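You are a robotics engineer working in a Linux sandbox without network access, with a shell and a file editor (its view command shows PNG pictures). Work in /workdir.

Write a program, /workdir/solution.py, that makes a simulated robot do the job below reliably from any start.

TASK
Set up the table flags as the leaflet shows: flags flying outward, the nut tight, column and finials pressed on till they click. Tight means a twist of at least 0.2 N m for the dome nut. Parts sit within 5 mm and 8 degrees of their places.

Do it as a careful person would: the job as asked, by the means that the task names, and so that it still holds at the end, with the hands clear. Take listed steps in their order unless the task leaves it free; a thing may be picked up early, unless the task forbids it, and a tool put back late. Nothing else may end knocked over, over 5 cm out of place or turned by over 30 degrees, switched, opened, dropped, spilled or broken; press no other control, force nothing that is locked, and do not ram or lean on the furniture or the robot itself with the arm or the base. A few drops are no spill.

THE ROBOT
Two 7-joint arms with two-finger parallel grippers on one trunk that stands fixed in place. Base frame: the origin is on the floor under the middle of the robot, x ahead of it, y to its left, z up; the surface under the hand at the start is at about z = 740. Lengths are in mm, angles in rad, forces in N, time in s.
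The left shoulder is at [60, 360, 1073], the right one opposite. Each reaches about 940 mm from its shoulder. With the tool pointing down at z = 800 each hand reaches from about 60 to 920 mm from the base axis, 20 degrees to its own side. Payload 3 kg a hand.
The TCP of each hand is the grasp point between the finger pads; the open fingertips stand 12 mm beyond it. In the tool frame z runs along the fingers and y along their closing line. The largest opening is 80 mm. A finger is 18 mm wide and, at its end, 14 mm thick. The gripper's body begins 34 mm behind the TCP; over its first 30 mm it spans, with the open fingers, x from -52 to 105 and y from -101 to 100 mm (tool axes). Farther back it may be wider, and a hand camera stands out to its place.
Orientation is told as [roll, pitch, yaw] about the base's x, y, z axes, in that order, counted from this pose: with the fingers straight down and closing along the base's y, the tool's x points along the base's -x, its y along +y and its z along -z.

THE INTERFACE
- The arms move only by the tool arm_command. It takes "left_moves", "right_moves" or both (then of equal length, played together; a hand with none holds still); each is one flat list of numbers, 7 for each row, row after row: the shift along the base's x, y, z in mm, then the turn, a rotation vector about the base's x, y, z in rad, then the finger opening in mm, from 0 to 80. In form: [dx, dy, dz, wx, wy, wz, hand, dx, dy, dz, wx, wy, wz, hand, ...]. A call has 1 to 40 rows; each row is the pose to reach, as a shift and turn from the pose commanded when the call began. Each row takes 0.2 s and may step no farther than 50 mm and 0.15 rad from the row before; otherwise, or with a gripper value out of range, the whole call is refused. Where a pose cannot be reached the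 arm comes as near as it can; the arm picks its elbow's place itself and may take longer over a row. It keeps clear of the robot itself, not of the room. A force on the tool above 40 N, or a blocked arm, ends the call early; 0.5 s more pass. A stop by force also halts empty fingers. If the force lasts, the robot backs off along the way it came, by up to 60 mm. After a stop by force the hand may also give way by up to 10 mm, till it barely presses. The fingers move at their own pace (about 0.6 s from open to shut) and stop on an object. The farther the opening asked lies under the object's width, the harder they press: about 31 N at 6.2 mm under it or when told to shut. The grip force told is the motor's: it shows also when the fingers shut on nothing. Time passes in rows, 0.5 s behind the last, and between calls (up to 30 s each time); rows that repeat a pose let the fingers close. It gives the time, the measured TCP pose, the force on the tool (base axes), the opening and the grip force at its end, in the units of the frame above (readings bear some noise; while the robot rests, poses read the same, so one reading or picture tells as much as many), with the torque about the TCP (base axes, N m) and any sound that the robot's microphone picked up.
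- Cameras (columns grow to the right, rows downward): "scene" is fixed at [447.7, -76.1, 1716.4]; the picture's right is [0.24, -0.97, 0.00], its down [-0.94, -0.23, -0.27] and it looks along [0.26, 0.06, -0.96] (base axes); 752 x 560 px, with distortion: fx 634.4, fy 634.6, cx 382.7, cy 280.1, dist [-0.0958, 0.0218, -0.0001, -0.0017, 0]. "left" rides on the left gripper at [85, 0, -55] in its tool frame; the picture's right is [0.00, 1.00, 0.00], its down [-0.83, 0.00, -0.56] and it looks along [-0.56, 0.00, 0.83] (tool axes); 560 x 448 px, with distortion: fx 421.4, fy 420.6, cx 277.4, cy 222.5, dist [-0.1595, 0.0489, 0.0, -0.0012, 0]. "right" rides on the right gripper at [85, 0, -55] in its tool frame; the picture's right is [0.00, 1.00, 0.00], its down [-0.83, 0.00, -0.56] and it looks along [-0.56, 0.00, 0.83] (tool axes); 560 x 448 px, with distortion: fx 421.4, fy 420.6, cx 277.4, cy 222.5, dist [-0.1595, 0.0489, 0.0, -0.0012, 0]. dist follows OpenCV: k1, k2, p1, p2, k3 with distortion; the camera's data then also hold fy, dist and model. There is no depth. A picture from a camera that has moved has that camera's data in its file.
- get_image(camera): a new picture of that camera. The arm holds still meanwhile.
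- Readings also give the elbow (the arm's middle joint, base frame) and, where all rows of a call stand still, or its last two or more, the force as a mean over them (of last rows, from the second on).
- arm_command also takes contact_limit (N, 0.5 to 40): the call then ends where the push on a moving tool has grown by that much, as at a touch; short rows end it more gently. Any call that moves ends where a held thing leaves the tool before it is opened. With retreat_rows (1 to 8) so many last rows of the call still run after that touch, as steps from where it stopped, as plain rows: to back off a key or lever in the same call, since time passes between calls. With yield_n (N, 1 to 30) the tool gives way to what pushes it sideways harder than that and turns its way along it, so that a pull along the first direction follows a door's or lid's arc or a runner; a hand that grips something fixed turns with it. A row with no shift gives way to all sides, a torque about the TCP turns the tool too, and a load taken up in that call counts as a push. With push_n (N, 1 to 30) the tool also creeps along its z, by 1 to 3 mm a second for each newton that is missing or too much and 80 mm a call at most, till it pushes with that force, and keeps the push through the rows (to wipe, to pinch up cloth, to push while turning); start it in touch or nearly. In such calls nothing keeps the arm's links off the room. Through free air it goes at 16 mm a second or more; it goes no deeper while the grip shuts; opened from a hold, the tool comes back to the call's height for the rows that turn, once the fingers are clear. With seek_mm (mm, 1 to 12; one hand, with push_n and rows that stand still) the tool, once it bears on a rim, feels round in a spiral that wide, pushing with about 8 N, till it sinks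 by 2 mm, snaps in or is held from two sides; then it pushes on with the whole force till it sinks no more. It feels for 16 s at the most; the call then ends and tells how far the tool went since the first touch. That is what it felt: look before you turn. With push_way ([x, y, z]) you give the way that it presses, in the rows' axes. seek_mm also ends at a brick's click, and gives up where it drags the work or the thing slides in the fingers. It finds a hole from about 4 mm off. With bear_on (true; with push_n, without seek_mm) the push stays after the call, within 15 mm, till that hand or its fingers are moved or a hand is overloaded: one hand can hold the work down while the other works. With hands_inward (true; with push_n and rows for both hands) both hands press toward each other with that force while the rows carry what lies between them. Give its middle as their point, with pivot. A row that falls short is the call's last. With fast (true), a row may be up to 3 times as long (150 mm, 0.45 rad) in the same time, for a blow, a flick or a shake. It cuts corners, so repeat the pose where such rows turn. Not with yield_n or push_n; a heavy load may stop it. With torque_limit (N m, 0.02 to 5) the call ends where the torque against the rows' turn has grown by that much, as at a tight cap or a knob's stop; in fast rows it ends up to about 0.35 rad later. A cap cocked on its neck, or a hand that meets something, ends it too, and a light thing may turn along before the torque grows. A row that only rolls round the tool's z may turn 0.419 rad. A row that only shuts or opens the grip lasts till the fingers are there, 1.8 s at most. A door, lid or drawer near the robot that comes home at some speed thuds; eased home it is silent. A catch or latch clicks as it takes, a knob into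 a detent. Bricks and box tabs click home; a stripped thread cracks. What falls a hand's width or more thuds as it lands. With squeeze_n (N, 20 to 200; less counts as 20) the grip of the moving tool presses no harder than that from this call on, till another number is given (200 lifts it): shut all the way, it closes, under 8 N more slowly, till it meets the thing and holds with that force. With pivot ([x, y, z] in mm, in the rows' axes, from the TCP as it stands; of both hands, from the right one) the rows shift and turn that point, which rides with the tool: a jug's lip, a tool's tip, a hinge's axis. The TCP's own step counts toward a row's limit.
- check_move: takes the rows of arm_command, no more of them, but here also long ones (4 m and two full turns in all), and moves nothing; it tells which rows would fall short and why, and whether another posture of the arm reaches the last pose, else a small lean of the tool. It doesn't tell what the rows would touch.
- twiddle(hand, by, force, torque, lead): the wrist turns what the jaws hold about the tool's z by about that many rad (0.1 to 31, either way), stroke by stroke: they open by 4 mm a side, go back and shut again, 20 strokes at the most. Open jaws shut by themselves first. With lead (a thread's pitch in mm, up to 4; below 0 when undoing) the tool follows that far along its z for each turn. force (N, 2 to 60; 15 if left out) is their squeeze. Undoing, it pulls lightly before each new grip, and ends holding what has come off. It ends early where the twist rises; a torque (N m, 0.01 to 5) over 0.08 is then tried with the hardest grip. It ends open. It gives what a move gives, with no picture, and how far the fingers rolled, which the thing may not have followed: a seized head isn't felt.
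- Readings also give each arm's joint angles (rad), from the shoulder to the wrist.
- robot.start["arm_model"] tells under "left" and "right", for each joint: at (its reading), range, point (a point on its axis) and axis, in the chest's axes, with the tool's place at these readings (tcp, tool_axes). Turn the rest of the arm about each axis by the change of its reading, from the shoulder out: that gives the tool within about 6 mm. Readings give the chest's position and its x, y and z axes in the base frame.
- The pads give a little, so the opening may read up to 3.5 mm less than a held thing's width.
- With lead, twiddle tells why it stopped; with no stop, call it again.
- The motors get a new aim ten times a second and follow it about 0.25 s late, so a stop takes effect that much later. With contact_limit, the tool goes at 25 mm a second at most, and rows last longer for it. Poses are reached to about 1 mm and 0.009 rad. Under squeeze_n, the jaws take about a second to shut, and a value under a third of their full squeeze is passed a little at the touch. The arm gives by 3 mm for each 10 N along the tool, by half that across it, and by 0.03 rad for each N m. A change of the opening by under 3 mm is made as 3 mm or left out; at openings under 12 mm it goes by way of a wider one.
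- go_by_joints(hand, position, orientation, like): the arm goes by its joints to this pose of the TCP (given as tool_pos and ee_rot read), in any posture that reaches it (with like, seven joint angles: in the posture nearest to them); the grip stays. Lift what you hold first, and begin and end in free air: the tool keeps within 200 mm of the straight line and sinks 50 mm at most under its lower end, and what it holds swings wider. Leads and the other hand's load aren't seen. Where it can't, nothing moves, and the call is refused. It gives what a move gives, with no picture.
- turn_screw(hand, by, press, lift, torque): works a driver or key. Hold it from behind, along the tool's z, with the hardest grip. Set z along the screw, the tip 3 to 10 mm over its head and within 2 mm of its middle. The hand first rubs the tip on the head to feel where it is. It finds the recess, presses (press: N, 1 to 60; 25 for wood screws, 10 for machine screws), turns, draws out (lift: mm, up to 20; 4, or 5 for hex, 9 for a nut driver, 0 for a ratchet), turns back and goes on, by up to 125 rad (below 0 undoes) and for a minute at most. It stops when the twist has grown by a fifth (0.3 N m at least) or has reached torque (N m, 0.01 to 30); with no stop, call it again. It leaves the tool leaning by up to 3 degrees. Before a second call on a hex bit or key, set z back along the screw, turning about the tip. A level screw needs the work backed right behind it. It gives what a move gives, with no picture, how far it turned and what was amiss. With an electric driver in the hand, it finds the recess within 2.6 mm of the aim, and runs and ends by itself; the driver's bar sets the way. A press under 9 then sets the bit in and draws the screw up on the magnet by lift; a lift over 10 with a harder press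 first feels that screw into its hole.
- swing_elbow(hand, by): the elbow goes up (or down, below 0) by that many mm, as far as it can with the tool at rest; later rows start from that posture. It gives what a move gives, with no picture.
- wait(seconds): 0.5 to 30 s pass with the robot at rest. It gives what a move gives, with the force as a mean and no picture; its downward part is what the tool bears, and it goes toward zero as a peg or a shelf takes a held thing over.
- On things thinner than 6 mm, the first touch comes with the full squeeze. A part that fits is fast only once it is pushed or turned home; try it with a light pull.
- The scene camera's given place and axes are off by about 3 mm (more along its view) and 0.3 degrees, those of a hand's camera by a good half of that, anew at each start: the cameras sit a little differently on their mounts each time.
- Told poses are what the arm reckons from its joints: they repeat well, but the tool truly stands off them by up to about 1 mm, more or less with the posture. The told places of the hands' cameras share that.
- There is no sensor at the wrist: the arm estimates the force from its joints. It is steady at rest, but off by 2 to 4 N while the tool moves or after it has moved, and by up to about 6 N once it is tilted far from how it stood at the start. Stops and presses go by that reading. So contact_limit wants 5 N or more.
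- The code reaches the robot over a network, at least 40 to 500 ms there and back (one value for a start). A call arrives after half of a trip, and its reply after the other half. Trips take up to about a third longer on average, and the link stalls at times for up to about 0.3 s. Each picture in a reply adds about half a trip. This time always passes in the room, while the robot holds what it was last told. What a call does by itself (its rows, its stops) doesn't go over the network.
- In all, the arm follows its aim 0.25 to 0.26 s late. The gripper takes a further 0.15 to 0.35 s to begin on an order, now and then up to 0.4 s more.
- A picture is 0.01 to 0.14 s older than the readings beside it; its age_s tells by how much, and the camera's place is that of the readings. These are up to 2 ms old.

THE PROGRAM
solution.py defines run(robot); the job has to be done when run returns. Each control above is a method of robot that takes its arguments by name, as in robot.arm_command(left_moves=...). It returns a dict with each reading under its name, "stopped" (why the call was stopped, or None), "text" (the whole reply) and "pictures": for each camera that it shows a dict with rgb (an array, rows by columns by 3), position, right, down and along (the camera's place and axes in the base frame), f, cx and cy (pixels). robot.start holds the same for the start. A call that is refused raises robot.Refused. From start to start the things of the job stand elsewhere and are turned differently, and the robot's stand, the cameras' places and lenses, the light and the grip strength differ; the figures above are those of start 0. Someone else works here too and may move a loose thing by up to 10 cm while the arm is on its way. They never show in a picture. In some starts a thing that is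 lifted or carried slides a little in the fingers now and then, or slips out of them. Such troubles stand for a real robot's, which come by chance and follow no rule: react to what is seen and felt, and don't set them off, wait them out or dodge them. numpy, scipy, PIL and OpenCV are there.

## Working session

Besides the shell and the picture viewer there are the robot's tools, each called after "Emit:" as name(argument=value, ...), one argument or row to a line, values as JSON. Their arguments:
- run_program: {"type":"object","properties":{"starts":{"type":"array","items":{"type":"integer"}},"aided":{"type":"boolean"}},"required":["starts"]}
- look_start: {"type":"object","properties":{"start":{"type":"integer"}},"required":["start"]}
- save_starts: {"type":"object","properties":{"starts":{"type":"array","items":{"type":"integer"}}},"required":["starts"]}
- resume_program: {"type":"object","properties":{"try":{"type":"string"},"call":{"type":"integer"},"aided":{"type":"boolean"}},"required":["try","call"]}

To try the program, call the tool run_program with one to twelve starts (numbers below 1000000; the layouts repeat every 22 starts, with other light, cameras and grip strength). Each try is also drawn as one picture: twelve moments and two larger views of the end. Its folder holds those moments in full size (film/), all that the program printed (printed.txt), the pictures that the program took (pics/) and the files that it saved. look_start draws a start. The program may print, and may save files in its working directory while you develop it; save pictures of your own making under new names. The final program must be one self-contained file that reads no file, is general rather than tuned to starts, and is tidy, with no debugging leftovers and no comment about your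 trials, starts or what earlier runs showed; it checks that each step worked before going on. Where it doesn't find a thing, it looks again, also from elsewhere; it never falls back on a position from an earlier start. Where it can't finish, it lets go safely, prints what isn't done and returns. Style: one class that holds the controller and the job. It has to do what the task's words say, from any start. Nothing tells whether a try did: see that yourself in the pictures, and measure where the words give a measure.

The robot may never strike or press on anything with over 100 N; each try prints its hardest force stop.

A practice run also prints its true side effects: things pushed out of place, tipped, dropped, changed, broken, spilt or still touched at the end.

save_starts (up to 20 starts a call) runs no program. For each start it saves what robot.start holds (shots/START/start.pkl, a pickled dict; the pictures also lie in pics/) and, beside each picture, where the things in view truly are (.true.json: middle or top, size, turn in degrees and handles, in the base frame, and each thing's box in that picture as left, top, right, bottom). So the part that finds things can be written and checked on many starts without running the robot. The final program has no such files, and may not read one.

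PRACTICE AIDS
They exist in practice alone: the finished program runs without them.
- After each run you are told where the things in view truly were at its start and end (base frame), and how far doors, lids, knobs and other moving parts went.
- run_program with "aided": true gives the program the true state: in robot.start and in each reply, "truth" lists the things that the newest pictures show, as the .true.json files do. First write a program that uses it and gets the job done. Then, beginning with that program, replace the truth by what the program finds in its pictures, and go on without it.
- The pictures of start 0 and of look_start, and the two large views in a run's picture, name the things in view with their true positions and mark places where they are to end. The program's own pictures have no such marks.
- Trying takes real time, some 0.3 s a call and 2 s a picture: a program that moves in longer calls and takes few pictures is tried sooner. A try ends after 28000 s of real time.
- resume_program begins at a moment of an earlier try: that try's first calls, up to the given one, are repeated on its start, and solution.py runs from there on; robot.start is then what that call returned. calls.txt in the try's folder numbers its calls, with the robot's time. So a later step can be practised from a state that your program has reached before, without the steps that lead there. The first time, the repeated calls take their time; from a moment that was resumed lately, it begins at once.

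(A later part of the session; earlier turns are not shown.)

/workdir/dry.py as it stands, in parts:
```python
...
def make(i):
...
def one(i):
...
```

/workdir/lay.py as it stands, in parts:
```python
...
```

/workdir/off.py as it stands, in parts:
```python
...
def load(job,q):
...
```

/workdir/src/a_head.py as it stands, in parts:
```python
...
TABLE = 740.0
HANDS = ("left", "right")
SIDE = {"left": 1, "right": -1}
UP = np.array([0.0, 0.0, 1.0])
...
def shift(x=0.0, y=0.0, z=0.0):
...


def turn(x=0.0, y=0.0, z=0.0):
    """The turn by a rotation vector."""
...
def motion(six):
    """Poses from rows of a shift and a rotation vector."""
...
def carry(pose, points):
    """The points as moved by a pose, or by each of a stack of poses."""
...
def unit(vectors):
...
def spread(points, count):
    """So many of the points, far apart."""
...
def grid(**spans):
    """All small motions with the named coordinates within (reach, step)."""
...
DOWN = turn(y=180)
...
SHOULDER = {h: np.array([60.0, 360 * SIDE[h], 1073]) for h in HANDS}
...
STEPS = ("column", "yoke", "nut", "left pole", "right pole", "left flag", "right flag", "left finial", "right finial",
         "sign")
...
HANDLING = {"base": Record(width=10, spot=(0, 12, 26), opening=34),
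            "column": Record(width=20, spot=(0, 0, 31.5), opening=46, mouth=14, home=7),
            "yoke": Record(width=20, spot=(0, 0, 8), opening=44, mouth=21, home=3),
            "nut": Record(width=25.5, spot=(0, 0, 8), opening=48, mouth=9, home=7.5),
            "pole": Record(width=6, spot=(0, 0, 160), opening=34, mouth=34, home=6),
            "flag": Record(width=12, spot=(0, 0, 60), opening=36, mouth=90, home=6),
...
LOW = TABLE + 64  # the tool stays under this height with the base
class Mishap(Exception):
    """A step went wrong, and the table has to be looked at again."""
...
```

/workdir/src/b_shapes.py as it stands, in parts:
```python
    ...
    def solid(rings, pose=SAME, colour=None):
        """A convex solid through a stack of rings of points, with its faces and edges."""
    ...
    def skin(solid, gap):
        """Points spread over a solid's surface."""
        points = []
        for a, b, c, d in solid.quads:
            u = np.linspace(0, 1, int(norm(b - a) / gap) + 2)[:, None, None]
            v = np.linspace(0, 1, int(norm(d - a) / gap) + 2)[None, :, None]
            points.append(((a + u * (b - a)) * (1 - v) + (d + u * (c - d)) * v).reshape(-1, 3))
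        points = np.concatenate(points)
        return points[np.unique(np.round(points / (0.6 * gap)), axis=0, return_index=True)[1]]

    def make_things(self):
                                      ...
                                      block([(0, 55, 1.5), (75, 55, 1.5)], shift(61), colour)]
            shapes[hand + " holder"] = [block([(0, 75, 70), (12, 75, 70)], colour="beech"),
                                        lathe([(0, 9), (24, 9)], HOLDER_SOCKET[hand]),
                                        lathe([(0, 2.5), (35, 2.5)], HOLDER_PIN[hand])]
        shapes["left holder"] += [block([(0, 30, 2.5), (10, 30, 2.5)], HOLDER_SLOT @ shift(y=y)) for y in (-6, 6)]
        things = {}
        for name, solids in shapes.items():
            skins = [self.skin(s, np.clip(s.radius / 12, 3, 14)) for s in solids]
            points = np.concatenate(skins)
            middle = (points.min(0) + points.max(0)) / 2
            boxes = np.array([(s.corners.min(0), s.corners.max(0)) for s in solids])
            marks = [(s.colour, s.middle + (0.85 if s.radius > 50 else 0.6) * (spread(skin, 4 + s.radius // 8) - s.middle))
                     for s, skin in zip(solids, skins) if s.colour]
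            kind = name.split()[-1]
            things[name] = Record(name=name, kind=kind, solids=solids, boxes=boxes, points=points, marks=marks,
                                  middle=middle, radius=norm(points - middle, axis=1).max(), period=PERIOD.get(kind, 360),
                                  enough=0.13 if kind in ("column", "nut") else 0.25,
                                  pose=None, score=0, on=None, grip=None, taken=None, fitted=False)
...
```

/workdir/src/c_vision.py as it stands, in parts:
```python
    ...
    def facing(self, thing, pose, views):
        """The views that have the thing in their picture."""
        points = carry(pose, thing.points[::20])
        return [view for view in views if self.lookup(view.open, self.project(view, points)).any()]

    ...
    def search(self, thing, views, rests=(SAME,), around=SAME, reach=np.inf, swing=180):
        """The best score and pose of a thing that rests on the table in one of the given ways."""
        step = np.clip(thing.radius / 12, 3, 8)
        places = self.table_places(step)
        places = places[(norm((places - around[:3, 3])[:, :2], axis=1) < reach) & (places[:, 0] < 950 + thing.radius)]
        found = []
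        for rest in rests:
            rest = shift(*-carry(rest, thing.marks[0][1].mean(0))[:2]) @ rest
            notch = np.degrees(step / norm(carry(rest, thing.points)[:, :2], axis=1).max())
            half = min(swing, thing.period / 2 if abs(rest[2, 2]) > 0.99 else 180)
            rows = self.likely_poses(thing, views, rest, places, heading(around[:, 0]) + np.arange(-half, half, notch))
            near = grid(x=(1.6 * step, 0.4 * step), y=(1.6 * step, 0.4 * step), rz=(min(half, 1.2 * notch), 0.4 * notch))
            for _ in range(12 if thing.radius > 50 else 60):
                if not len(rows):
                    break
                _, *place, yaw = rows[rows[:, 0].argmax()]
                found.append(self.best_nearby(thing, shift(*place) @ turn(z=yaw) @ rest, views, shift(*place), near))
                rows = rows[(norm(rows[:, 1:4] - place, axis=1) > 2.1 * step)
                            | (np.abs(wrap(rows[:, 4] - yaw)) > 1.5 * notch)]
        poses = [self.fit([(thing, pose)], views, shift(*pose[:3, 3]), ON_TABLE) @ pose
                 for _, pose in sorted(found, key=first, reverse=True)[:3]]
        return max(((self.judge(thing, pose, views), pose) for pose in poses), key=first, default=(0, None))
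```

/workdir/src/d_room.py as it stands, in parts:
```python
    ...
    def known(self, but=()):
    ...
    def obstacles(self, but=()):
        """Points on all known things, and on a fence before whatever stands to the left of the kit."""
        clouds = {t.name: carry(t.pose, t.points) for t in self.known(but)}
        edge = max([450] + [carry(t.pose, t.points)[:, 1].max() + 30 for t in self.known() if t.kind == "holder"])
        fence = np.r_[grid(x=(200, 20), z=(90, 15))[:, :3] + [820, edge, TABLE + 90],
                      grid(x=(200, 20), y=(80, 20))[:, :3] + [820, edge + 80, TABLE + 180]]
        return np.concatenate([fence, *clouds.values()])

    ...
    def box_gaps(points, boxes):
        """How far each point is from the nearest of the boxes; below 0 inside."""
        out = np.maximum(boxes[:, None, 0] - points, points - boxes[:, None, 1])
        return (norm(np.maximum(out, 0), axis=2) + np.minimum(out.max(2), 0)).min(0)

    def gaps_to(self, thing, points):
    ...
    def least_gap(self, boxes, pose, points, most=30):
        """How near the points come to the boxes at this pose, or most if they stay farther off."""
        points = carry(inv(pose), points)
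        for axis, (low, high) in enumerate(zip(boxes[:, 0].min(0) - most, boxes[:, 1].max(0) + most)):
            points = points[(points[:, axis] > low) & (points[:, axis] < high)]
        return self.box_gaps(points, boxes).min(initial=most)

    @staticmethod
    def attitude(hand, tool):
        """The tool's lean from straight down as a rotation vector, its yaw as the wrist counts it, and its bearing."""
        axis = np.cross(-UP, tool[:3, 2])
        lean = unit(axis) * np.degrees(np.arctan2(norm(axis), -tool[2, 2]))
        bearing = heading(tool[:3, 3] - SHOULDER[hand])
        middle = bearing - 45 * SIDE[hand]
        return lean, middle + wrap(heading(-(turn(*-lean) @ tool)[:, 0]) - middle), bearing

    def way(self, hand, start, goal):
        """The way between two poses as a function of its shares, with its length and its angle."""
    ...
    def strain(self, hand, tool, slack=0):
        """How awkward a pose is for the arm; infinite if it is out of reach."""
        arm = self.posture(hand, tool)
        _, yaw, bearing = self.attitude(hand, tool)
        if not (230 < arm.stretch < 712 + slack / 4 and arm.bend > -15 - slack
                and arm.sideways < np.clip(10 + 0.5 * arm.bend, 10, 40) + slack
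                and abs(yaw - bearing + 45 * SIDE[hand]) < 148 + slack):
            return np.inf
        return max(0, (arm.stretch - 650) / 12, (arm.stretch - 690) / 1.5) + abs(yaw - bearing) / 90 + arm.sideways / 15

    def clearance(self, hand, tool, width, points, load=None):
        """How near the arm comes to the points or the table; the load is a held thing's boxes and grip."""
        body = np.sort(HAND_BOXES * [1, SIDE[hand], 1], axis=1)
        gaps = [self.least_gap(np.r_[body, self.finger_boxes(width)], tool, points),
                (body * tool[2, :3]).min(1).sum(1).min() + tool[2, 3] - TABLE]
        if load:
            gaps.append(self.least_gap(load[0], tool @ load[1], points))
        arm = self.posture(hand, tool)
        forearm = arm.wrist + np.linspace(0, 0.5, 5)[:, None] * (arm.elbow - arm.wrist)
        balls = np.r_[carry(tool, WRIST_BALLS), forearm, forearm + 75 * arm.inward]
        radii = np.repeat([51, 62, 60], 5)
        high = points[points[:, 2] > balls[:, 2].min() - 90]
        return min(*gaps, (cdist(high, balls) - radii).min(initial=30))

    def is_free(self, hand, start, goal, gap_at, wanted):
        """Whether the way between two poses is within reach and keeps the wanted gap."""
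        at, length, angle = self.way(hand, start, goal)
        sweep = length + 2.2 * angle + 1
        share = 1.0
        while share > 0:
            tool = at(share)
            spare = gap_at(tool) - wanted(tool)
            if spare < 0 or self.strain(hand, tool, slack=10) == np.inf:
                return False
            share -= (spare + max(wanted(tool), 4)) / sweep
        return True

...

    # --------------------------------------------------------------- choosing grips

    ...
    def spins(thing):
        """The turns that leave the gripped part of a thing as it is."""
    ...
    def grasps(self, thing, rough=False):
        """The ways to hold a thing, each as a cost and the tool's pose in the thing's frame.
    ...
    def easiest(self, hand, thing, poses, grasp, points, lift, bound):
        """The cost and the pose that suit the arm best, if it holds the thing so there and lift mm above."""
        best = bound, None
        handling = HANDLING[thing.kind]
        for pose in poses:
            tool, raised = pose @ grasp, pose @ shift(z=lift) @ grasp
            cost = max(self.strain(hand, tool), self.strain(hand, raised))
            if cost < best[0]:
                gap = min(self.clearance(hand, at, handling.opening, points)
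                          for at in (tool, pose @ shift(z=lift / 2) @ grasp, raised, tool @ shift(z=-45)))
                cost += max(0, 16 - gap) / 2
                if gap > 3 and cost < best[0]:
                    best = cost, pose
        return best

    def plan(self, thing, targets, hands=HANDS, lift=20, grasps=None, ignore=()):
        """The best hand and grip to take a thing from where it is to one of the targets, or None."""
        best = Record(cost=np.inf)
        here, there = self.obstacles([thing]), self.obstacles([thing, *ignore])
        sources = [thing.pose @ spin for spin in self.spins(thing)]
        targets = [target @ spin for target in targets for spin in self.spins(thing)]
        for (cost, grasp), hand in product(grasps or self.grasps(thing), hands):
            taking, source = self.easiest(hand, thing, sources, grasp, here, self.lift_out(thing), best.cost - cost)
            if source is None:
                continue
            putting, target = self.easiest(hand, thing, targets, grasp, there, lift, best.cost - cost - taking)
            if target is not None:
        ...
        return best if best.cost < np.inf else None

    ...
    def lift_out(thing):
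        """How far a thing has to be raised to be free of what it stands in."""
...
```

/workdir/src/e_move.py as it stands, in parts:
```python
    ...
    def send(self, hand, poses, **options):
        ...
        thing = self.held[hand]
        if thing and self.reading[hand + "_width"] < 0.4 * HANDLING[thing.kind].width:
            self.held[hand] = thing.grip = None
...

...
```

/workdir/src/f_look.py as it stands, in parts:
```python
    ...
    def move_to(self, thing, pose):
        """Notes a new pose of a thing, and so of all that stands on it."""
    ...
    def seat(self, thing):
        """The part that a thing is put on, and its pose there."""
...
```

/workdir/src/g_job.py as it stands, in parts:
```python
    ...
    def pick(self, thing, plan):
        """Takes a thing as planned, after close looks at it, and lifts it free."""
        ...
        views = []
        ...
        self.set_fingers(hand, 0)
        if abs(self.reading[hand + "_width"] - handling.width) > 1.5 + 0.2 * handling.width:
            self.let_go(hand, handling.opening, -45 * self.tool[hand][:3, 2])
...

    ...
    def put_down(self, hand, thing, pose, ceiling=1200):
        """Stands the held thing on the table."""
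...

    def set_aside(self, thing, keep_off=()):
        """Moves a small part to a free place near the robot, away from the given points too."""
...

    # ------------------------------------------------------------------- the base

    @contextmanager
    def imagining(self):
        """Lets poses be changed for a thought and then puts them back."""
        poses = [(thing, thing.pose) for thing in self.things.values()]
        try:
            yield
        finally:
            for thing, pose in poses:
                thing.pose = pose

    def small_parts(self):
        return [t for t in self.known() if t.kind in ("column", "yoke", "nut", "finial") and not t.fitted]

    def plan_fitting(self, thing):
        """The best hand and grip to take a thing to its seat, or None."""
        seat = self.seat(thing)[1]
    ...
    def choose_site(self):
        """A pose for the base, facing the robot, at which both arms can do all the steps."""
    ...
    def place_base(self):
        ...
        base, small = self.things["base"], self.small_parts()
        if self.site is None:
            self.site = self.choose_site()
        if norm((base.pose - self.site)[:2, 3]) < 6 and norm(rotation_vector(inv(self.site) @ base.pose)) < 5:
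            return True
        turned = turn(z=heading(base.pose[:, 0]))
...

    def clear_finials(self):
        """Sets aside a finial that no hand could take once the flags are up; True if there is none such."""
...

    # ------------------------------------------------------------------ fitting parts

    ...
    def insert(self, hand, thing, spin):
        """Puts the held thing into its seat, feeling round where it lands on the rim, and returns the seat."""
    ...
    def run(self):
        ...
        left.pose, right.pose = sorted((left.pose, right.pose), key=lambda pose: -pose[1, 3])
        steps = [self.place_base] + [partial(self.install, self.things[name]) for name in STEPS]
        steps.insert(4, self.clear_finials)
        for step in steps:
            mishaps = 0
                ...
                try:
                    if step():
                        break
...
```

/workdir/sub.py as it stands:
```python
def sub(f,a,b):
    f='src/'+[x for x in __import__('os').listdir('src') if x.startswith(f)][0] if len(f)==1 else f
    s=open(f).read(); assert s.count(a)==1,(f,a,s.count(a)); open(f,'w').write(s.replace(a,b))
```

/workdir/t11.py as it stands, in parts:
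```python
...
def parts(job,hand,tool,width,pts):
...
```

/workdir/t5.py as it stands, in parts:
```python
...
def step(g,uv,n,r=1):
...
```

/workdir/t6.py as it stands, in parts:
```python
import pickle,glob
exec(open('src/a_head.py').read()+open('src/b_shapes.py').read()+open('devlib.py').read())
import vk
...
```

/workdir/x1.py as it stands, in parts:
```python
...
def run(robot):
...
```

Emit:
run_program(
  starts=[64],
  aided=true,
)

```text
start 64: the program ran to its end; ended at 40 s after 44 calls; force stops 0; side effects: none; picture: runs/023_start64/film.png
truly, at the start (base frame, mm): flag stand base middle [723.0, -62.0, 756.0], turned 141.0 degrees; two socket yoke middle [560.0, 122.0, 760.0], turned -142.0 degrees; flag pole middle [759.0, 130.0, 847.0], turned -97.0 degrees; blue flag middle [712.0, 188.0, 789.0], turned 83.0 degrees; flag pole middle [856.0, -212.0, 847.0], turned -71.0 degrees; red flag middle [820.0, -274.0, 789.0], turned -71.0 degrees; welcome sign middle [664.0, 189.0, 770.0], turned -97.0 degrees; square column middle [591.0, -276.0, 773.0], turned 68.0 degrees; dome nut middle [545.0, -213.0, 750.0], turned 106.0 degrees; spear finial middle [897.0, -59.0, 755.0], turned 12.0 degrees; spear finial middle [553.0, 24.0, 755.0], turned 53.0 degrees; flag holder middle [716.0, 183.0, 763.0], turned -97.0 degrees; grooved post middle [775.0, 481.0, 834.0], turned -90.0 degrees; thumb nut middle [655.0, 480.0, 748.0], turned -180.0 degrees; grooved post middle [775.0, 546.0, 834.0], turned -90.0 degrees; peg holder middle [775.0, 515.0, 760.0], turned -90.0 degrees
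truly, at the end (base frame, mm): flag stand base middle [723.0, -62.0, 756.0], turned 141.0 degrees; two socket yoke middle [560.0, 122.0, 760.0], turned -142.0 degrees; flag pole middle [759.0, 130.0, 847.0], turned -97.0 degrees; blue flag middle [712.0, 188.0, 789.0], turned 83.0 degrees; flag pole middle [856.0, -212.0, 847.0], turned -71.0 degrees; red flag middle [820.0, -274.0, 789.0], turned -71.0 degrees; welcome sign middle [664.0, 189.0, 770.0], turned -97.0 degrees; square column middle [591.0, -276.0, 773.0], turned 68.0 degrees; spear finial middle [897.0, -59.0, 755.0], turned 12.0 degrees; spear finial middle [553.0, 24.0, 755.0], turned 53.0 degrees; flag holder middle [823.0, -268.0, 763.0], turned -71.0 degrees; leaflet middle [1039.0, -138.0, 873.0], turned -93.0 degrees; flag holder middle [716.0, 183.0, 763.0], turned -97.0 degrees
44 880 695.3 False [ 0.01 -0.64  0.  ] [-0.08 -0.03  0.1 ] [-2.4, 0.8, 0.3] 0.986 
44 890 705.0 False [-0.11  0.29  0.3 ] [-0.08 -0.03  0.1 ] [-2.5, 0.3, -0.4] 0.867 
44 895 709.9 False [-0.22  0.4   0.2 ] [-0.08 -0.03  0.1 ] [-1.9, 1.3, -1.2] 0.794 
44 899 713.7 False [ 0.42 -0.05 -0.1 ] [-0.08 -0.03  0.1 ] [-2.2, 0.2, -1.2] 0.703 
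44 902 716.7 False [-0.31 -0.16  0.3 ] [ 0.29  0.04 -0.23] [-1.8, 0.7, -1.0] 0.653 
44 905 719.6 False [-0.73 -0.67 -0.3 ] [-0.15  0.06  0.41] [-1.7, 0.8, -0.7] 0.386 
44 908 722.5 False [-3.56 -1.68 -0.6 ] [-0.15  0.06  0.41] [-1.6, 0.9, -0.8] 0.387 right hand would fall short: row 1 (row 1: the arm is stretched; short by 5.0 mm and 0.0 r
44 912 726.4 False [-6.82 -2.83  0.8 ] [-0.19 -0.07 -0.19] [-1.8, 0.1, -1.0] 0.497 right hand would fall short: row 1 (row 1: the arm is stretched; short by 8.0 mm and 0.0 r
44 880 695.3 False [0.31 0.26 0.1 ] [0.2  0.07 0.21] [-0.8, 0.4, 0.0] 0.984 
38 880 700.4 False [-0.59  0.16  0.1 ] [-0.04  0.12  0.12] [-1.6, 0.8, 0.0] 0.934 
38 890 710.1 False [0.19 0.29 0.2 ] [-0.04  0.12  0.12] [-1.1, 0.5, -0.2] 0.784 
38 895 715.0 False [-0.22 -0.7  -1.1 ] [-0.09 -0.14 -0.33] [-0.6, -0.1, -1.6] 0.696 
38 899 718.9 False [0.02 0.75 0.  ] [0.21 0.09 0.07] [-1.1, 0.3, -0.8] 0.527 
38 902 721.8 False [-1.91 -1.76  1.  ] [ 0.24 -0.14  0.04] [-1.2, 0.4, -0.2] 0.506 
38 905 724.8 False [-4.73 -2.67  1.1 ] [ 0.24 -0.14  0.04] [-1.2, 0.5, -0.1] 0.506 right hand would fall short: row 1 (row 1: the arm is stretched; short by 8.0 mm and 0.0 r
38 908 727.7 False [-7.66 -2.78  1.  ] [ 0.24 -0.14  0.04] [-1.4, 0.3, -0.8] 0.482 right hand would fall short: row 1 (row 1: the arm is stretched; short by 9.0 mm and 0.0 r
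38 912 731.6 False [-12.02  -4.33   1.6 ] [-0.3  -0.1   0.05] [-1.9, 0.7, -0.6] 0.396 right hand would fall short: row 1 (row 1: the arm is stretched; short by 12.0 mm and 0.0 
38 880 700.4 False [ 0.21 -0.64 -1.  ] [ 0.37 -0.1  -0.14] [-1.6, 1.0, -0.1] 0.93
```

```bash
cd /workdir && python3 - <<'E'
from sub import sub
import re
sub('d','arm.stretch < 712 + slack / 4','arm.stretch < 717.5 + slack / 2')
sub('d','(arm.stretch - 690) / 1.5','(arm.stretch - 690) / 2.5')
sub('c','near = grid(x=(1.6 * step, 0.4 * step), y=(1.6 * step, 0.4 * step), rz=(min(half, 1.2 * notch), 0.4 * notch))',
 'fine = min(0.4 * step, 1.8)\n            near = grid(x=(1.6 * step, fine), y=(1.6 * step, fine), rz=(min(half, 1.2 * notch), notch * fine / step))')
s=open('src/a_head.py').read()
s=re.sub(r'width=([\d.]+), (spot=\([^)]*\)), opening=\d+',lambda m:f'width={m[1]}, {m[2]}, opening={int(float(m[1]))+16}',s); open('src/a_head.py','w').write(s)
sub('e','''        if thing and self.reading[hand + "_width"] < 0.4 * HANDLING[thing.kind].width:''','''        if thing and (self.reading[hand + "_width"] < 2.5 or "left the tool" in str(self.reading["stopped"])):''')
sub('g','''if abs(self.reading[hand + "_width"] - handling.width) > 1.5 + 0.2 * handling.width:''','''if not 3.5 < self.reading[hand + "_width"] < handling.width + 3:''')
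s=open('src/g_job.py').read()
a=s.index('    def set_aside('); b=s.index('    # ------------------------------------------------------------------- the base')
s=s[:a]+'''    def plan_aside(self, thing, keep_off=()):
        """A plan to move a small part to a free place near the robot, away from the given points too, or None."""
        with self.imagining(len(STEPS)):
            stand = self.obstacles()
        spots = grid(x=(75, 15), y=(315, 15))[:, :3] + [630, 30, TABLE]
        points = np.concatenate([self.obstacles([thing]), stand, *keep_off])[::3]
        room = (cdist(spots[:, :2], points[:, :2]) - np.where(points[:, 2] > TABLE + 70, 30, 0)).min(1)
        room -= norm(thing.points[:, :2], axis=1).max()
        for wanted in (50, 30, 15):
            if (room > wanted).any():
                poses = [shift(*spot) @ turn(z=yaw) for spot in spread(spots[room > wanted], 10)
                         for yaw in range(0, thing.period, 30)]
                plan = self.plan(thing, poses, grasps=self.grasps(thing, rough=True))
                if plan:
                    return plan
        return None

    def set_aside(self, thing, keep_off=()):
        plan = self.plan_aside(thing, keep_off)
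        if plan is None:
            raise Mishap(f"no hand can get at the {thing.name}")
        self.pick(thing, plan)
        self.put_down(plan.hand, thing, plan.target)

'''+s[b:]
a=s.index('    @contextmanager'); b=s.index('    def small_parts(')
s=s[:a]+'''    @contextmanager
    def imagining(self, steps=None):
        """Lets poses be changed for a thought, first as if so many steps were done, and then puts them back."""
        poses = [(thing, thing.pose) for thing in self.things.values()]
        try:
            if steps is not None:
                self.move_to(self.things["base"], self.site)
                for thing in (self.things[name] for name in STEPS[:steps]):
                    thing.pose = self.seat(thing)[1]
            yield
        finally:
            for thing, pose in poses:
                thing.pose = pose

'''+s[b:]
a=s.index('    def clear_finials('); b=s.index('    # ------------------------------------------------------------------ fitting parts')
s=s[:a]+'''    def fetching_cost(self, thing):
        """How hard it is to get hold of a small part where it is now."""
        best, points = np.inf, self.obstacles([thing])
        sources = [thing.pose @ spin for spin in self.spins(thing)]
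        for (cost, grasp), hand in product(self.grasps(thing, rough=True), HANDS):
            best = cost + self.easiest(hand, thing, sources, grasp, points, self.lift_out(thing), best - cost)[0]
        return best

    def look_ahead(self):
        """Fetches a small part that would be hard to get at in its turn, if now is the time; True if there is none."""
        done = sum(self.things[name].fitted for name in STEPS)
        for thing in sorted(self.small_parts(), key=lambda t: STEPS.index(t.name)):
            with self.imagining(STEPS.index(thing.name)):
                plan = self.plan_fitting(thing)
            if plan and (plan.cost < 14 or thing.taken is not None):
                continue
            later = []
            for steps in range(done, STEPS.index(thing.name) + 1):
                with self.imagining(steps):
                    later.append(self.fetching_cost(thing))
            if self.fetching_cost(thing) < min(later) + 2 and self.plan_aside(thing):
                self.set_aside(thing)
                return False
        return True

'''+s[b:]
open('src/g_job.py','w').write(s)
sub('g','''        if self.site is None:
            self.site = self.choose_site()
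''','')
sub('g','''        steps = [self.place_base] + [partial(self.install, self.things[name]) for name in STEPS]
        steps.insert(4, self.clear_finials)
''','''        self.site = self.choose_site()
        steps = [self.place_base] + [partial(self.install, self.things[name]) for name in STEPS]
''')
sub('g','if step():','if self.look_ahead() and step():')
E
export OMP_NUM_THREADS=1 OPENBLAS_NUM_THREADS=1; time python3 dry.py "range(22)"
```

```text
0 27s bas:R2/0>710,-73,-90 col:R0/0 yok:R6/0 nut:R7/0 lpol:L5/10 rpol:R4/10 lfla:L7/0 rfla:R12/0 !!the right arm has no free way rfla:R12/0 !!the right arm has no free way FAIL Mishap('the right arm has no free way')
1 28s bas:R4/0>690,-34,-90 col:R0/0 yok:R5/0 nut:R6/0 lpol:L1/0 rpol:R2/0 lfla:L6/0 rfla:R5/0 lfin:L4/0 rfin:R4/0 sig:L2/0
2 27s bas:R4/0>730,-85,-105 col:R1/0 yok:R5/0 nut:R3/0 lpol:L6/20 rpol:R3/10 lfla:L20/10 rfla:R9/10 lfin:L10/20 rfin:R4/0 sig:L8/0
3 51s yok:L15/25>555,-225 bas:L7/10>710,104,-120 col:L1/0 yok:L8/0 nut:L4/0 lpol:L3/10 rpol:R5/10 lfla:L9/0 rfla:R5/0 lfin:L10/10 rfin:L4/0 sig:L2/0
4 32s bas:L8/10>710,89,-105 col:L0/0 yok:L9/0 nut:L4/0 lpol:L1/0 rpol:R6/20 lfla:L6/0 rfla:R9/10 lfin:L4/0 rfin:R4/0 sig:L3/0
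5 65s bas:R6/0>690,-56,-75 !!no hand can get at the column !!no hand can get at the column FAIL Mishap('no hand can get at the column')
6 22s bas:L5/10>730,24,-90 col:L3/0 yok:L7/0 nut:L5/0 lpol:L1/0 rpol:R1/0 lfla:L6/0 rfla:R6/0 lfin:L4/0 rfin:R5/0 sig:L5/0 !!the left arm has no free way FAIL Mishap('the left arm has no free way')
7 32s col:L5/0>555,225 nut:L13/15>555,-150 bas:L4/0>710,11,-90 col:L2/0 yok:L5/0 nut:L4/0 lpol:L1/0 rpol:R5/10 lfla:L6/0 rfla:R8/0 lfin:L4/0 rfin:R4/0 sig:L2/0
8 103s col:L15/20>555,-165 rfin:R1/0>555,-75 bas:R3/0>690,-11,-105 col:R1/0 yok:L6/0 nut:R3/0 lpol:L3/10 rpol:R1/0 lfla:L7/0 rfla:R6/0 lfin:L4/0 rfin:R4/0 sig:L2/0
9 80s yok:L3/0>570,315 lfin:R0/0>555,120 nut:R1/0>570,-240 col:R0/0>555,-60 bas:R13/20>690,-59,-75 col:R0/0 yok:L7/0 nut:R4/0 lpol:L3/10 rpol:R3/0 lfla:L5/0 rfla:R10/10 lfin:L4/0 rfin:R4/0 sig:L4/0
10 37s bas:L4/0>710,70,-105 col:L1/0 yok:L5/0 nut:L4/0 lpol:L2/0 rpol:R3/0 lfla:L7/0 rfla:R6/0 lfin:L4/0 rfin:R4/0 sig:L2/0 !!the left arm has no free way sig:L2/0 !!the left arm has no free way FAIL Mishap('the left arm has no free way')
11 51s lfin:L8/10>555,-195 bas:L4/10>730,30,-90 col:L3/0 yok:L7/0 nut:L5/0 lpol:L1/0 rpol:R5/10 lfla:L5/0 rfla:R8/0 lfin:L5/0 rfin:R5/0 sig:L1/0
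12 30s nut:R11/5 !!the right arm has no free way nut:R11/5 !!the right arm has no free way FAIL Mishap('the right arm has no free way')
13 37s nut:L15/15>555,-120 bas:L3/0>690,52,-105 col:L1/0 yok:L5/0 nut:L4/0 lpol:L2/0 rpol:R5/10 lfla:L6/0 rfla:R9/10 lfin:L8/10 rfin:R4/0 sig:L8/0 !!the left arm has no free way sig:L8/0 !!the left arm has no free way FAIL Mishap('the left arm has no free way')
14 10s col:L24/35 !!the left arm has no free way col:L24/35 !!the left arm has no free way FAIL Mishap('the left arm has no free way')
15 41s yok:R5/12>555,105 bas:R3/0>690,-93,-90 col:R8/10 yok:R5/0 nut:R7/0 lpol:L1/0 rpol:R1/0 lfla:L5/0 rfla:R6/0 lfin:L4/0 rfin:R4/0 sig:L2/0
16 147s bas:L4/0>690,6,-90 col:L1/0 yok:L5/0 nut:R4/0 lpol:L4/10 rpol:R3/0 rfin:R17/20 !!the right arm has no free way rfin:R17/20>555,-210 !!the right arm has no free way FAIL Mishap('the right arm has no free way')
Still running in the background as job /tmp/bash_jobs.1000/f62914dc6725 (pid 3642).
```

```bash
cd /workdir && kill -- -$(cat /tmp/bash_jobs.1000/f62914dc6725/pid); export OMP_NUM_THREADS=1 OPENBLAS_NUM_THREADS=1; cat > prof.py <<'E'
from dry import *
import cProfile,pstats
cProfile.run(f'print(one({sys.argv[1]}))','/tmp/p'); pstats.Stats('/tmp/p').sort_stats('cumtime').print_stats(32)
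E
python3 prof.py 11 | grep -v "^$" | cut -c1-130 | awk 'NR==1||NR>8'; python3 -c "
from dry import *
j=make(0); print(len(j.obstacles()),{t.name:len(t.points) for t in j.known()})"
```

```text
11 87s lfin:L8/10>555,-195 bas:L4/10>730,30,-90 col:L3/0 yok:L7/0 nut:L5/0 lpol:L1/0 rpol:R5/10 lfla:L5/0 rfla:R8/0 lfin:L5/0 rfin
        1    0.000    0.000   87.506   87.506 /workdir/dry.py:27(one)
        1    0.000    0.000   87.423   87.423 <string>:1234(run)
     3792    0.598    0.000   79.357    0.021 <string>:701(easiest)
       13    0.001    0.000   70.106    5.393 <string>:1105(look_ahead)
    19622    5.032    0.000   59.308    0.003 <string>:613(clearance)
29473/12769    0.060    0.000   54.902    0.004 {built-in method builtins.min}
    20880    0.117    0.000   54.654    0.003 <string>:709(<genexpr>)
        9    0.006    0.001   42.877    4.764 <string>:1097(fetching_cost)
    24258    7.132    0.000   42.425    0.002 <string>:562(least_gap)
      173    0.026    0.000   37.388    0.216 <string>:716(plan)
       97    0.004    0.000   33.042    0.341 <string>:1013(plan_fitting)
    24258    9.328    0.000   29.994    0.001 <string>:553(box_gaps)
   112800    0.571    0.000   24.420    0.000 <string>:603(strain)
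   494307   20.097    0.000   20.097    0.000 {method 'reduce' of 'numpy.ufunc' objects}
   114030    2.196    0.000   15.123    0.000 <string>:569(attitude)
    49486    0.069    0.000   12.925    0.000 {method 'max' of 'numpy.ndarray' objects}
   132422    5.851    0.000   10.928    0.000 <string>:587(posture)
        1    0.024    0.024    8.484    8.484 <string>:1036(choose_site)
       10    0.001    0.000    7.859    0.786 <string>:1020(rehearse)
       10    0.001    0.000    7.524    0.752 <string>:1209(install)
    19624    6.111    0.000    6.111    0.000 {built-in method scipy.spatial._distance_pybind.cdist_euclidean}
    53/44    0.005    0.000    6.088    0.138 <string>:788(travel)
       54    0.042    0.001    5.958    0.110 <string>:640(route)
      431    0.022    0.000    5.683    0.013 <string>:627(is_free)
   185932    4.814    0.000    5.007    0.000 <string>:49(carry)
     2878    0.009    0.000    4.706    0.002 <string>:642(gap_at)
13337 {'base': 1381, 'column': 674, 'yoke': 1341, 'nut': 577, 'sign': 570, 'leaflet': 2152, 'left finial': 334, 'left pole': 335, 'left flag': 939, 'left holder': 1752, 'right finial': 334, 'right pole': 335, 'right flag': 939, 'right holder': 1212}
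```

```bash
cd /workdir && python3 - <<'E'
from sub import sub
sub('d','''        out = np.maximum(boxes[:, None, 0] - points, points - boxes[:, None, 1])
        return (norm(np.maximum(out, 0), axis=2) + np.minimum(out.max(2), 0)).min(0)
''','''        out = np.array([np.maximum(boxes[:, :1, i] - points[:, i], points[:, i] - boxes[:, 1:, i]) for i in range(3)])
        return (np.sqrt(np.square(np.maximum(out, 0)).sum(0)) + np.minimum(out.max(0), 0)).min(0)
''')
sub('d','''        points = carry(inv(pose), points)
        for axis, (low, high) in enumerate(zip(boxes[:, 0].min(0) - most, boxes[:, 1].max(0) + most)):
            points = points[(points[:, axis] > low) & (points[:, axis] < high)]
        return self.box_gaps(points, boxes).min(initial=most)
''','''        local = pose[:3, :3].T @ (points.T - pose[:3, 3:])
        near = ((local > boxes[:, 0].min(0)[:, None] - most) & (local < boxes[:, 1].max(0)[:, None] + most)).all(0)
        return self.box_gaps(local[:, near].T, boxes).min(initial=most)
''')
sub('d','''        clouds = {t.name: carry(t.pose, t.points) for t in self.known(but)}
        edge = max([450] + [carry(t.pose, t.points)[:, 1].max() + 30 for t in self.known() if t.kind == "holder"])''',
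'''        clouds = [carry(t.pose, t.points) for t in self.known(but)]
        edge = max([450] + [carry(t.pose, t.points)[:, 1].max() + 30 for t in self.known() if t.kind == "holder"])''')
sub('d','return np.concatenate([fence, *clouds.values()])','return np.asfortranarray(np.concatenate([fence, *clouds]))')
sub('d','''        axis = np.cross(-UP, tool[:3, 2])
''','''        axis = np.array([tool[1, 2], -tool[0, 2], 0])
''')
sub('d','''        _, yaw, bearing = self.attitude(hand, tool)
        if not (230 < arm.stretch < 717.5 + slack / 2 and arm.bend > -15 - slack
                and arm.sideways < np.clip(10 + 0.5 * arm.bend, 10, 40) + slack
                and abs(yaw - bearing + 45 * SIDE[hand]) < 148 + slack):
            return np.inf
''','''        if not (230 < arm.stretch < 717.5 + slack / 2 and arm.bend > -15 - slack
                and arm.sideways < min(10 + max(arm.bend, 0) / 2, 40) + slack):
            return np.inf
        _, yaw, bearing = self.attitude(hand, tool)
        if abs(yaw - bearing + 45 * SIDE[hand]) > 148 + slack:
            return np.inf
''')
sub('d','''        high = points[points[:, 2] > balls[:, 2].min() - 90]
        return min(*gaps, (cdist(high, balls) - radii).min(initial=30))''','''        near = ((points > balls.min(0) - 90) & (points < balls.max(0) + 90)).all(1)
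        return min(*gaps, (cdist(points[near], balls) - radii).min(initial=30))''')
s=open('src/d_room.py').read()
a=s.index('    def is_free('); b=s.index('    # --------------------------------------------------------------- choosing grips')
s=s[:a]+'''    def is_free(self, hand, start, goal, spare_at):
        """Whether the way between two poses is within reach and has room to spare."""
        at, length, angle = self.way(hand, start, goal)
        share = 1.0
        while share > 0:
            tool = at(share)
            spare = spare_at(tool) if self.strain(hand, tool, slack=10) < np.inf else -1
            if spare < 0:
                return False
            share -= (spare + 6) / (length + 2.2 * angle + 1)
        return True

    def detours(self, hand, trees, ceiling):
        """Poses to try on the way: first those above both ends, then ones near any pose reached so far."""
        ends = [tree[0][0] for tree in trees]
        for rise, end in product((0, 16, 60, 120, 200, 280, 360), ends):
            yield shift(z=min(rise, ceiling - end[2, 3])) @ end
        random = np.random.default_rng(0)
        for _ in range(1500 if ceiling > LOW else 150):
            tree = min(trees, key=len)
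            pose = tree[-1 - int(len(tree) * random.random() ** 2)][-1]
            size = random.choice([8, 25, 70])
            lean, yaw, _ = self.attitude(hand, pose)
            place = pose[:3, 3] + size * (random.normal(size=3) + 0.6 * (UP + unit(SHOULDER[hand] - pose[:3, 3])))
            if ceiling > LOW:
                lean = lean * (1 - size / 150) + size / 10 * random.normal(size=3) * [1, 1, 0]
            place[2] = np.clip(place[2], min(end[2, 3] for end in ends), ceiling)
            yield motion([*place, *lean]) @ turn(z=yaw + size / 3 * random.normal()) @ DOWN

    def route(self, hand, start, goal, width, points, load=None, ceiling=1200):
        """The poses of a free way to the goal, or None. Away from its ends it keeps above the small parts."""
        corners = np.array([[0, 0, 12.0]])
        if load:
            corners = carry(load[1], [corner for box in load[0] for corner in product(*box.T)])

        def measure(tool):
            return np.array([self.clearance(hand, tool, width, points, load), carry(tool, corners)[:, 2].min() - TABLE])

        def spare_at(tool):
            wanted = [most] + [had - [1.5, 4] + [0.08 * norm((tool - end)[:3, 3]), 0.5 * norm((tool - end)[:2, 3])]
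                               for end, had in ends]
            return (measure(tool) - np.min(wanted, 0)).min()

        def apart(pose, path):
            return norm((pose - path[-1]) * [90, 90, 90, 1])

        most, least = ((14, 75), 1) if ceiling > LOW else ((7, 4), 6)
        ends = [(end, measure(end)) for end in (start, goal)]
        if ends[1][1][0] < least:
            return None
        if norm((goal - start)[:2, 3]) < 80:
            most = most[0], min(had[1] for _, had in ends) - 4
        trees = [[start]], [[goal]]
        for pose in self.detours(hand, trees, ceiling):
            joined = []
            for tree in trees:
                path = min(tree, key=partial(apart, pose))
                if self.is_free(hand, path[-1], pose, spare_at):
                    tree.append(path + [pose])
                    joined.append(tree[-1])
            if len(joined) == 2:
                ahead, path = joined[0][1:] + joined[1][-2::-1], [start]
                while ahead:
                    skip = next(i for i in reversed(range(len(ahead)))
                                if i == 0 or self.is_free(hand, path[-1], ahead[i], spare_at))
                    path.append(ahead[skip])
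                    ahead = ahead[skip + 1:]
                return path[1:]
        return None

'''+s[b:]
a=s.index('        handling = HANDLING[thing.kind]\n        for pose in poses'); b=s.index('    def plan(')
s=s[:a]+'''        opening = HANDLING[thing.kind].opening
        for pose in poses:
            tool, raised = pose @ grasp, pose @ shift(z=lift) @ grasp
            strain, gap = 0, 16
            for at in (tool, raised, tool @ shift(z=-45), (tool + raised) / 2):
                strain = max(strain, self.strain(hand, at, slack=0 if at is tool else 4))
                if strain < best[0]:
                    gap = min(gap, self.clearance(hand, at, opening, points))
                if gap < 3 or strain + (16 - gap) / 2 >= best[0]:
                    break
            else:
                best = strain + (16 - gap) / 2, pose
        return best

'''+s[b:]
open('src/d_room.py','w').write(s)
sub('b','''            points = np.concatenate(skins)
''','''            points = np.concatenate([self.skin(s, np.clip(s.radius / 9, 6, 18)) for s in solids])
''')
sub('b','''        points = []
        for a, b, c, d in solid.quads:''','''        points = [solid.corners]
        for a, b, c, d in solid.quads:''')
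sub('c','thing.points[::20]','thing.points[::7]')
E
export OMP_NUM_THREADS=1 OPENBLAS_NUM_THREADS=1; time timeout 550 python3 dry.py "range(22)"
```

```text
0 9s bas:R2/0>710,-73,-90 col:R0/0 yok:R6/0 nut:R7/0 lpol:L5/10 rpol:R4/10 lfla:L7/0 rfla:R12/0 lfin:L5/0 rfin:R4/0 sig:L16/10
1 11s bas:R4/0>690,-34,-90 col:R0/0 yok:R5/0 nut:R6/0 lpol:L1/0 rpol:R2/0 lfla:L6/0 rfla:R5/0 lfin:L4/0 rfin:R4/0 sig:L2/0
2 10s bas:R4/0>730,-85,-105 col:R1/0 yok:R5/0 nut:R3/0 lpol:L6/20 rpol:R3/10 lfla:L20/10 rfla:R9/10 lfin:L10/10 rfin:R4/0 sig:L8/0
3 13s yok:L15/25>555,-225 bas:L7/10>710,104,-120 col:L1/0 yok:L8/0 nut:L4/0 lpol:L3/10 rpol:R5/10 lfla:L9/0 rfla:R5/0 lfin:L9/10 rfin:L4/0 sig:L2/0
4 10s bas:L8/10>710,89,-105 col:L0/0 yok:L9/0 nut:L4/0 lpol:L1/0 rpol:R6/20 lfla:L6/0 rfla:R9/10 lfin:L4/0 rfin:R4/0 sig:L3/0
5 12s bas:R6/0>690,-56,-75 !!no hand can get at the column !!no hand can get at the column FAIL Mishap('no hand can get at the column')
6 7s bas:L5/10>730,24,-90 col:L3/0 yok:L7/0 nut:L5/0 lpol:L1/0 rpol:R1/0 lfla:L6/0 rfla:R6/0 lfin:L4/0 rfin:R5/0 sig:L5/0
7 10s col:L5/0>555,225 nut:L13/15>555,-150 bas:L4/0>710,11,-90 col:L2/0 yok:L5/0 nut:L4/0 lpol:L1/0 rpol:R5/10 lfla:L6/0 rfla:R8/0 lfin:L4/0 rfin:R4/0 sig:L2/0
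8 16s col:L15/20>555,-165 rfin:R1/0>555,-75 bas:R3/0>690,-11,-105 col:R1/0 yok:L6/0 nut:R3/0 lpol:L3/10 rpol:R1/0 lfla:L7/0 rfla:R6/0 lfin:L5/0 rfin:R4/0 sig:L2/0
9 15s yok:L3/0>570,315 lfin:R0/0>555,150 bas:R13/20>710,-59,-172 bas:R3/0>690,-59,-75 col:R0/0 yok:L7/0 nut:R4/0 lpol:L3/10 rpol:R3/0 lfla:L5/0 rfla:R10/10 lfin:L4/0 rfin:R4/0 sig:L4/0
10 9s bas:L4/0>710,70,-105 col:L1/0 yok:L5/0 nut:L4/0 lpol:L2/0 rpol:R3/0 lfla:L7/0 rfla:R6/0 lfin:L4/0 rfin:R4/0 sig:L2/0
11 15s lfin:L8/10>555,-195 bas:L4/10>730,30,-90 col:L3/0 yok:L7/0 nut:L5/0 lpol:L1/0 rpol:R5/10 lfla:L5/0 rfla:R8/0 lfin:L5/0 rfin:R5/0 sig:L1/0
12 13s nut:R11/5>615,-255 bas:R5/0>710,-89,-75 col:R0/0 yok:R5/0 nut:R4/0 lpol:L4/10 rpol:R3/0 lfla:L5/0 rfla:R7/0 lfin:L13/10 rfin:R6/0 sig:L4/0
13 9s nut:L15/15>555,-120 bas:L3/0>690,52,-105 col:L1/0 yok:L5/0 nut:L4/0 lpol:L2/0 rpol:R5/10 lfla:L6/0 rfla:R9/10 lfin:L8/10 rfin:R4/0 sig:L8/0
14 18s col:L24/35>585,-150 lfin:L0/0>615,195 bas:R4/0>690,-28,-90 rfin:L11/20>555,285 col:R1/0 yok:L10/0 nut:R3/0 lpol:L4/10 rpol:R3/0 lfla:L6/0 rfla:R6/0 lfin:L4/0 rfin:R11/10 sig:L2/0
15 9s yok:R5/12>555,105 bas:R3/0>690,-93,-90 col:R8/10 yok:R5/0 nut:R7/0 lpol:L1/0 rpol:R1/0 lfla:L5/0 rfla:R6/0 lfin:L4/0 rfin:R4/0 sig:L2/0
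16 20s bas:L4/0>690,6,-90 col:L1/0 yok:L5/0 nut:R4/0 lpol:L4/10 rpol:R3/0 rfin:R17/20>555,-210 lfla:L7/0 rfla:R13/10 lfin:L8/0 rfin:R4/0 sig:L11/10
17 22s bas:R1/0>690,-68,-105 col:L7/10 yok:R5/0 nut:R3/0 lpol:L5/10 rpol:R4/10 lfla:L9/0 rfla:R12/10 !!no hand can get at the left finial !!no hand can get at the left finial FAIL Mishap('no hand can get at the left finial')
18 9s rfin:L29/40>555,300 bas:L3/10>710,27,-120 col:R3/0 yok:L11/0 nut:L4/0 lpol:L3/10 rpol:R1/0 lfla:L12/0 rfla:R5/0 lfin:L8/10 rfin:L7/10 sig:L2/0
19 7s bas:R8/0>710,-31,-90 col:L3/0 yok:R5/0 nut:R4/0 lpol:L2/0 rpol:R3/0 lfla:L6/0 rfla:R5/0 lfin:L8/10 rfin:R4/0 sig:L2/0
20 10s bas:R2/0>690,-43,-75 rfin:R30/40>555,-120 col:R0/0 yok:R5/0 nut:R4/0 lpol:L1/0 rpol:R6/20 lfla:L5/0 rfla:R12/10 lfin:L4/0 rfin:R4/0 sig:L11/10
21 9s nut:L20/35>570,60 bas:L0/0>690,45,-105 col:L1/0 !!no hand can get at the yoke !!no hand can get at the yoke FAIL Mishap('no hand can get at the yoke')
real	2m15.354s
user	4m26.849s
sys	0m0.560s
```

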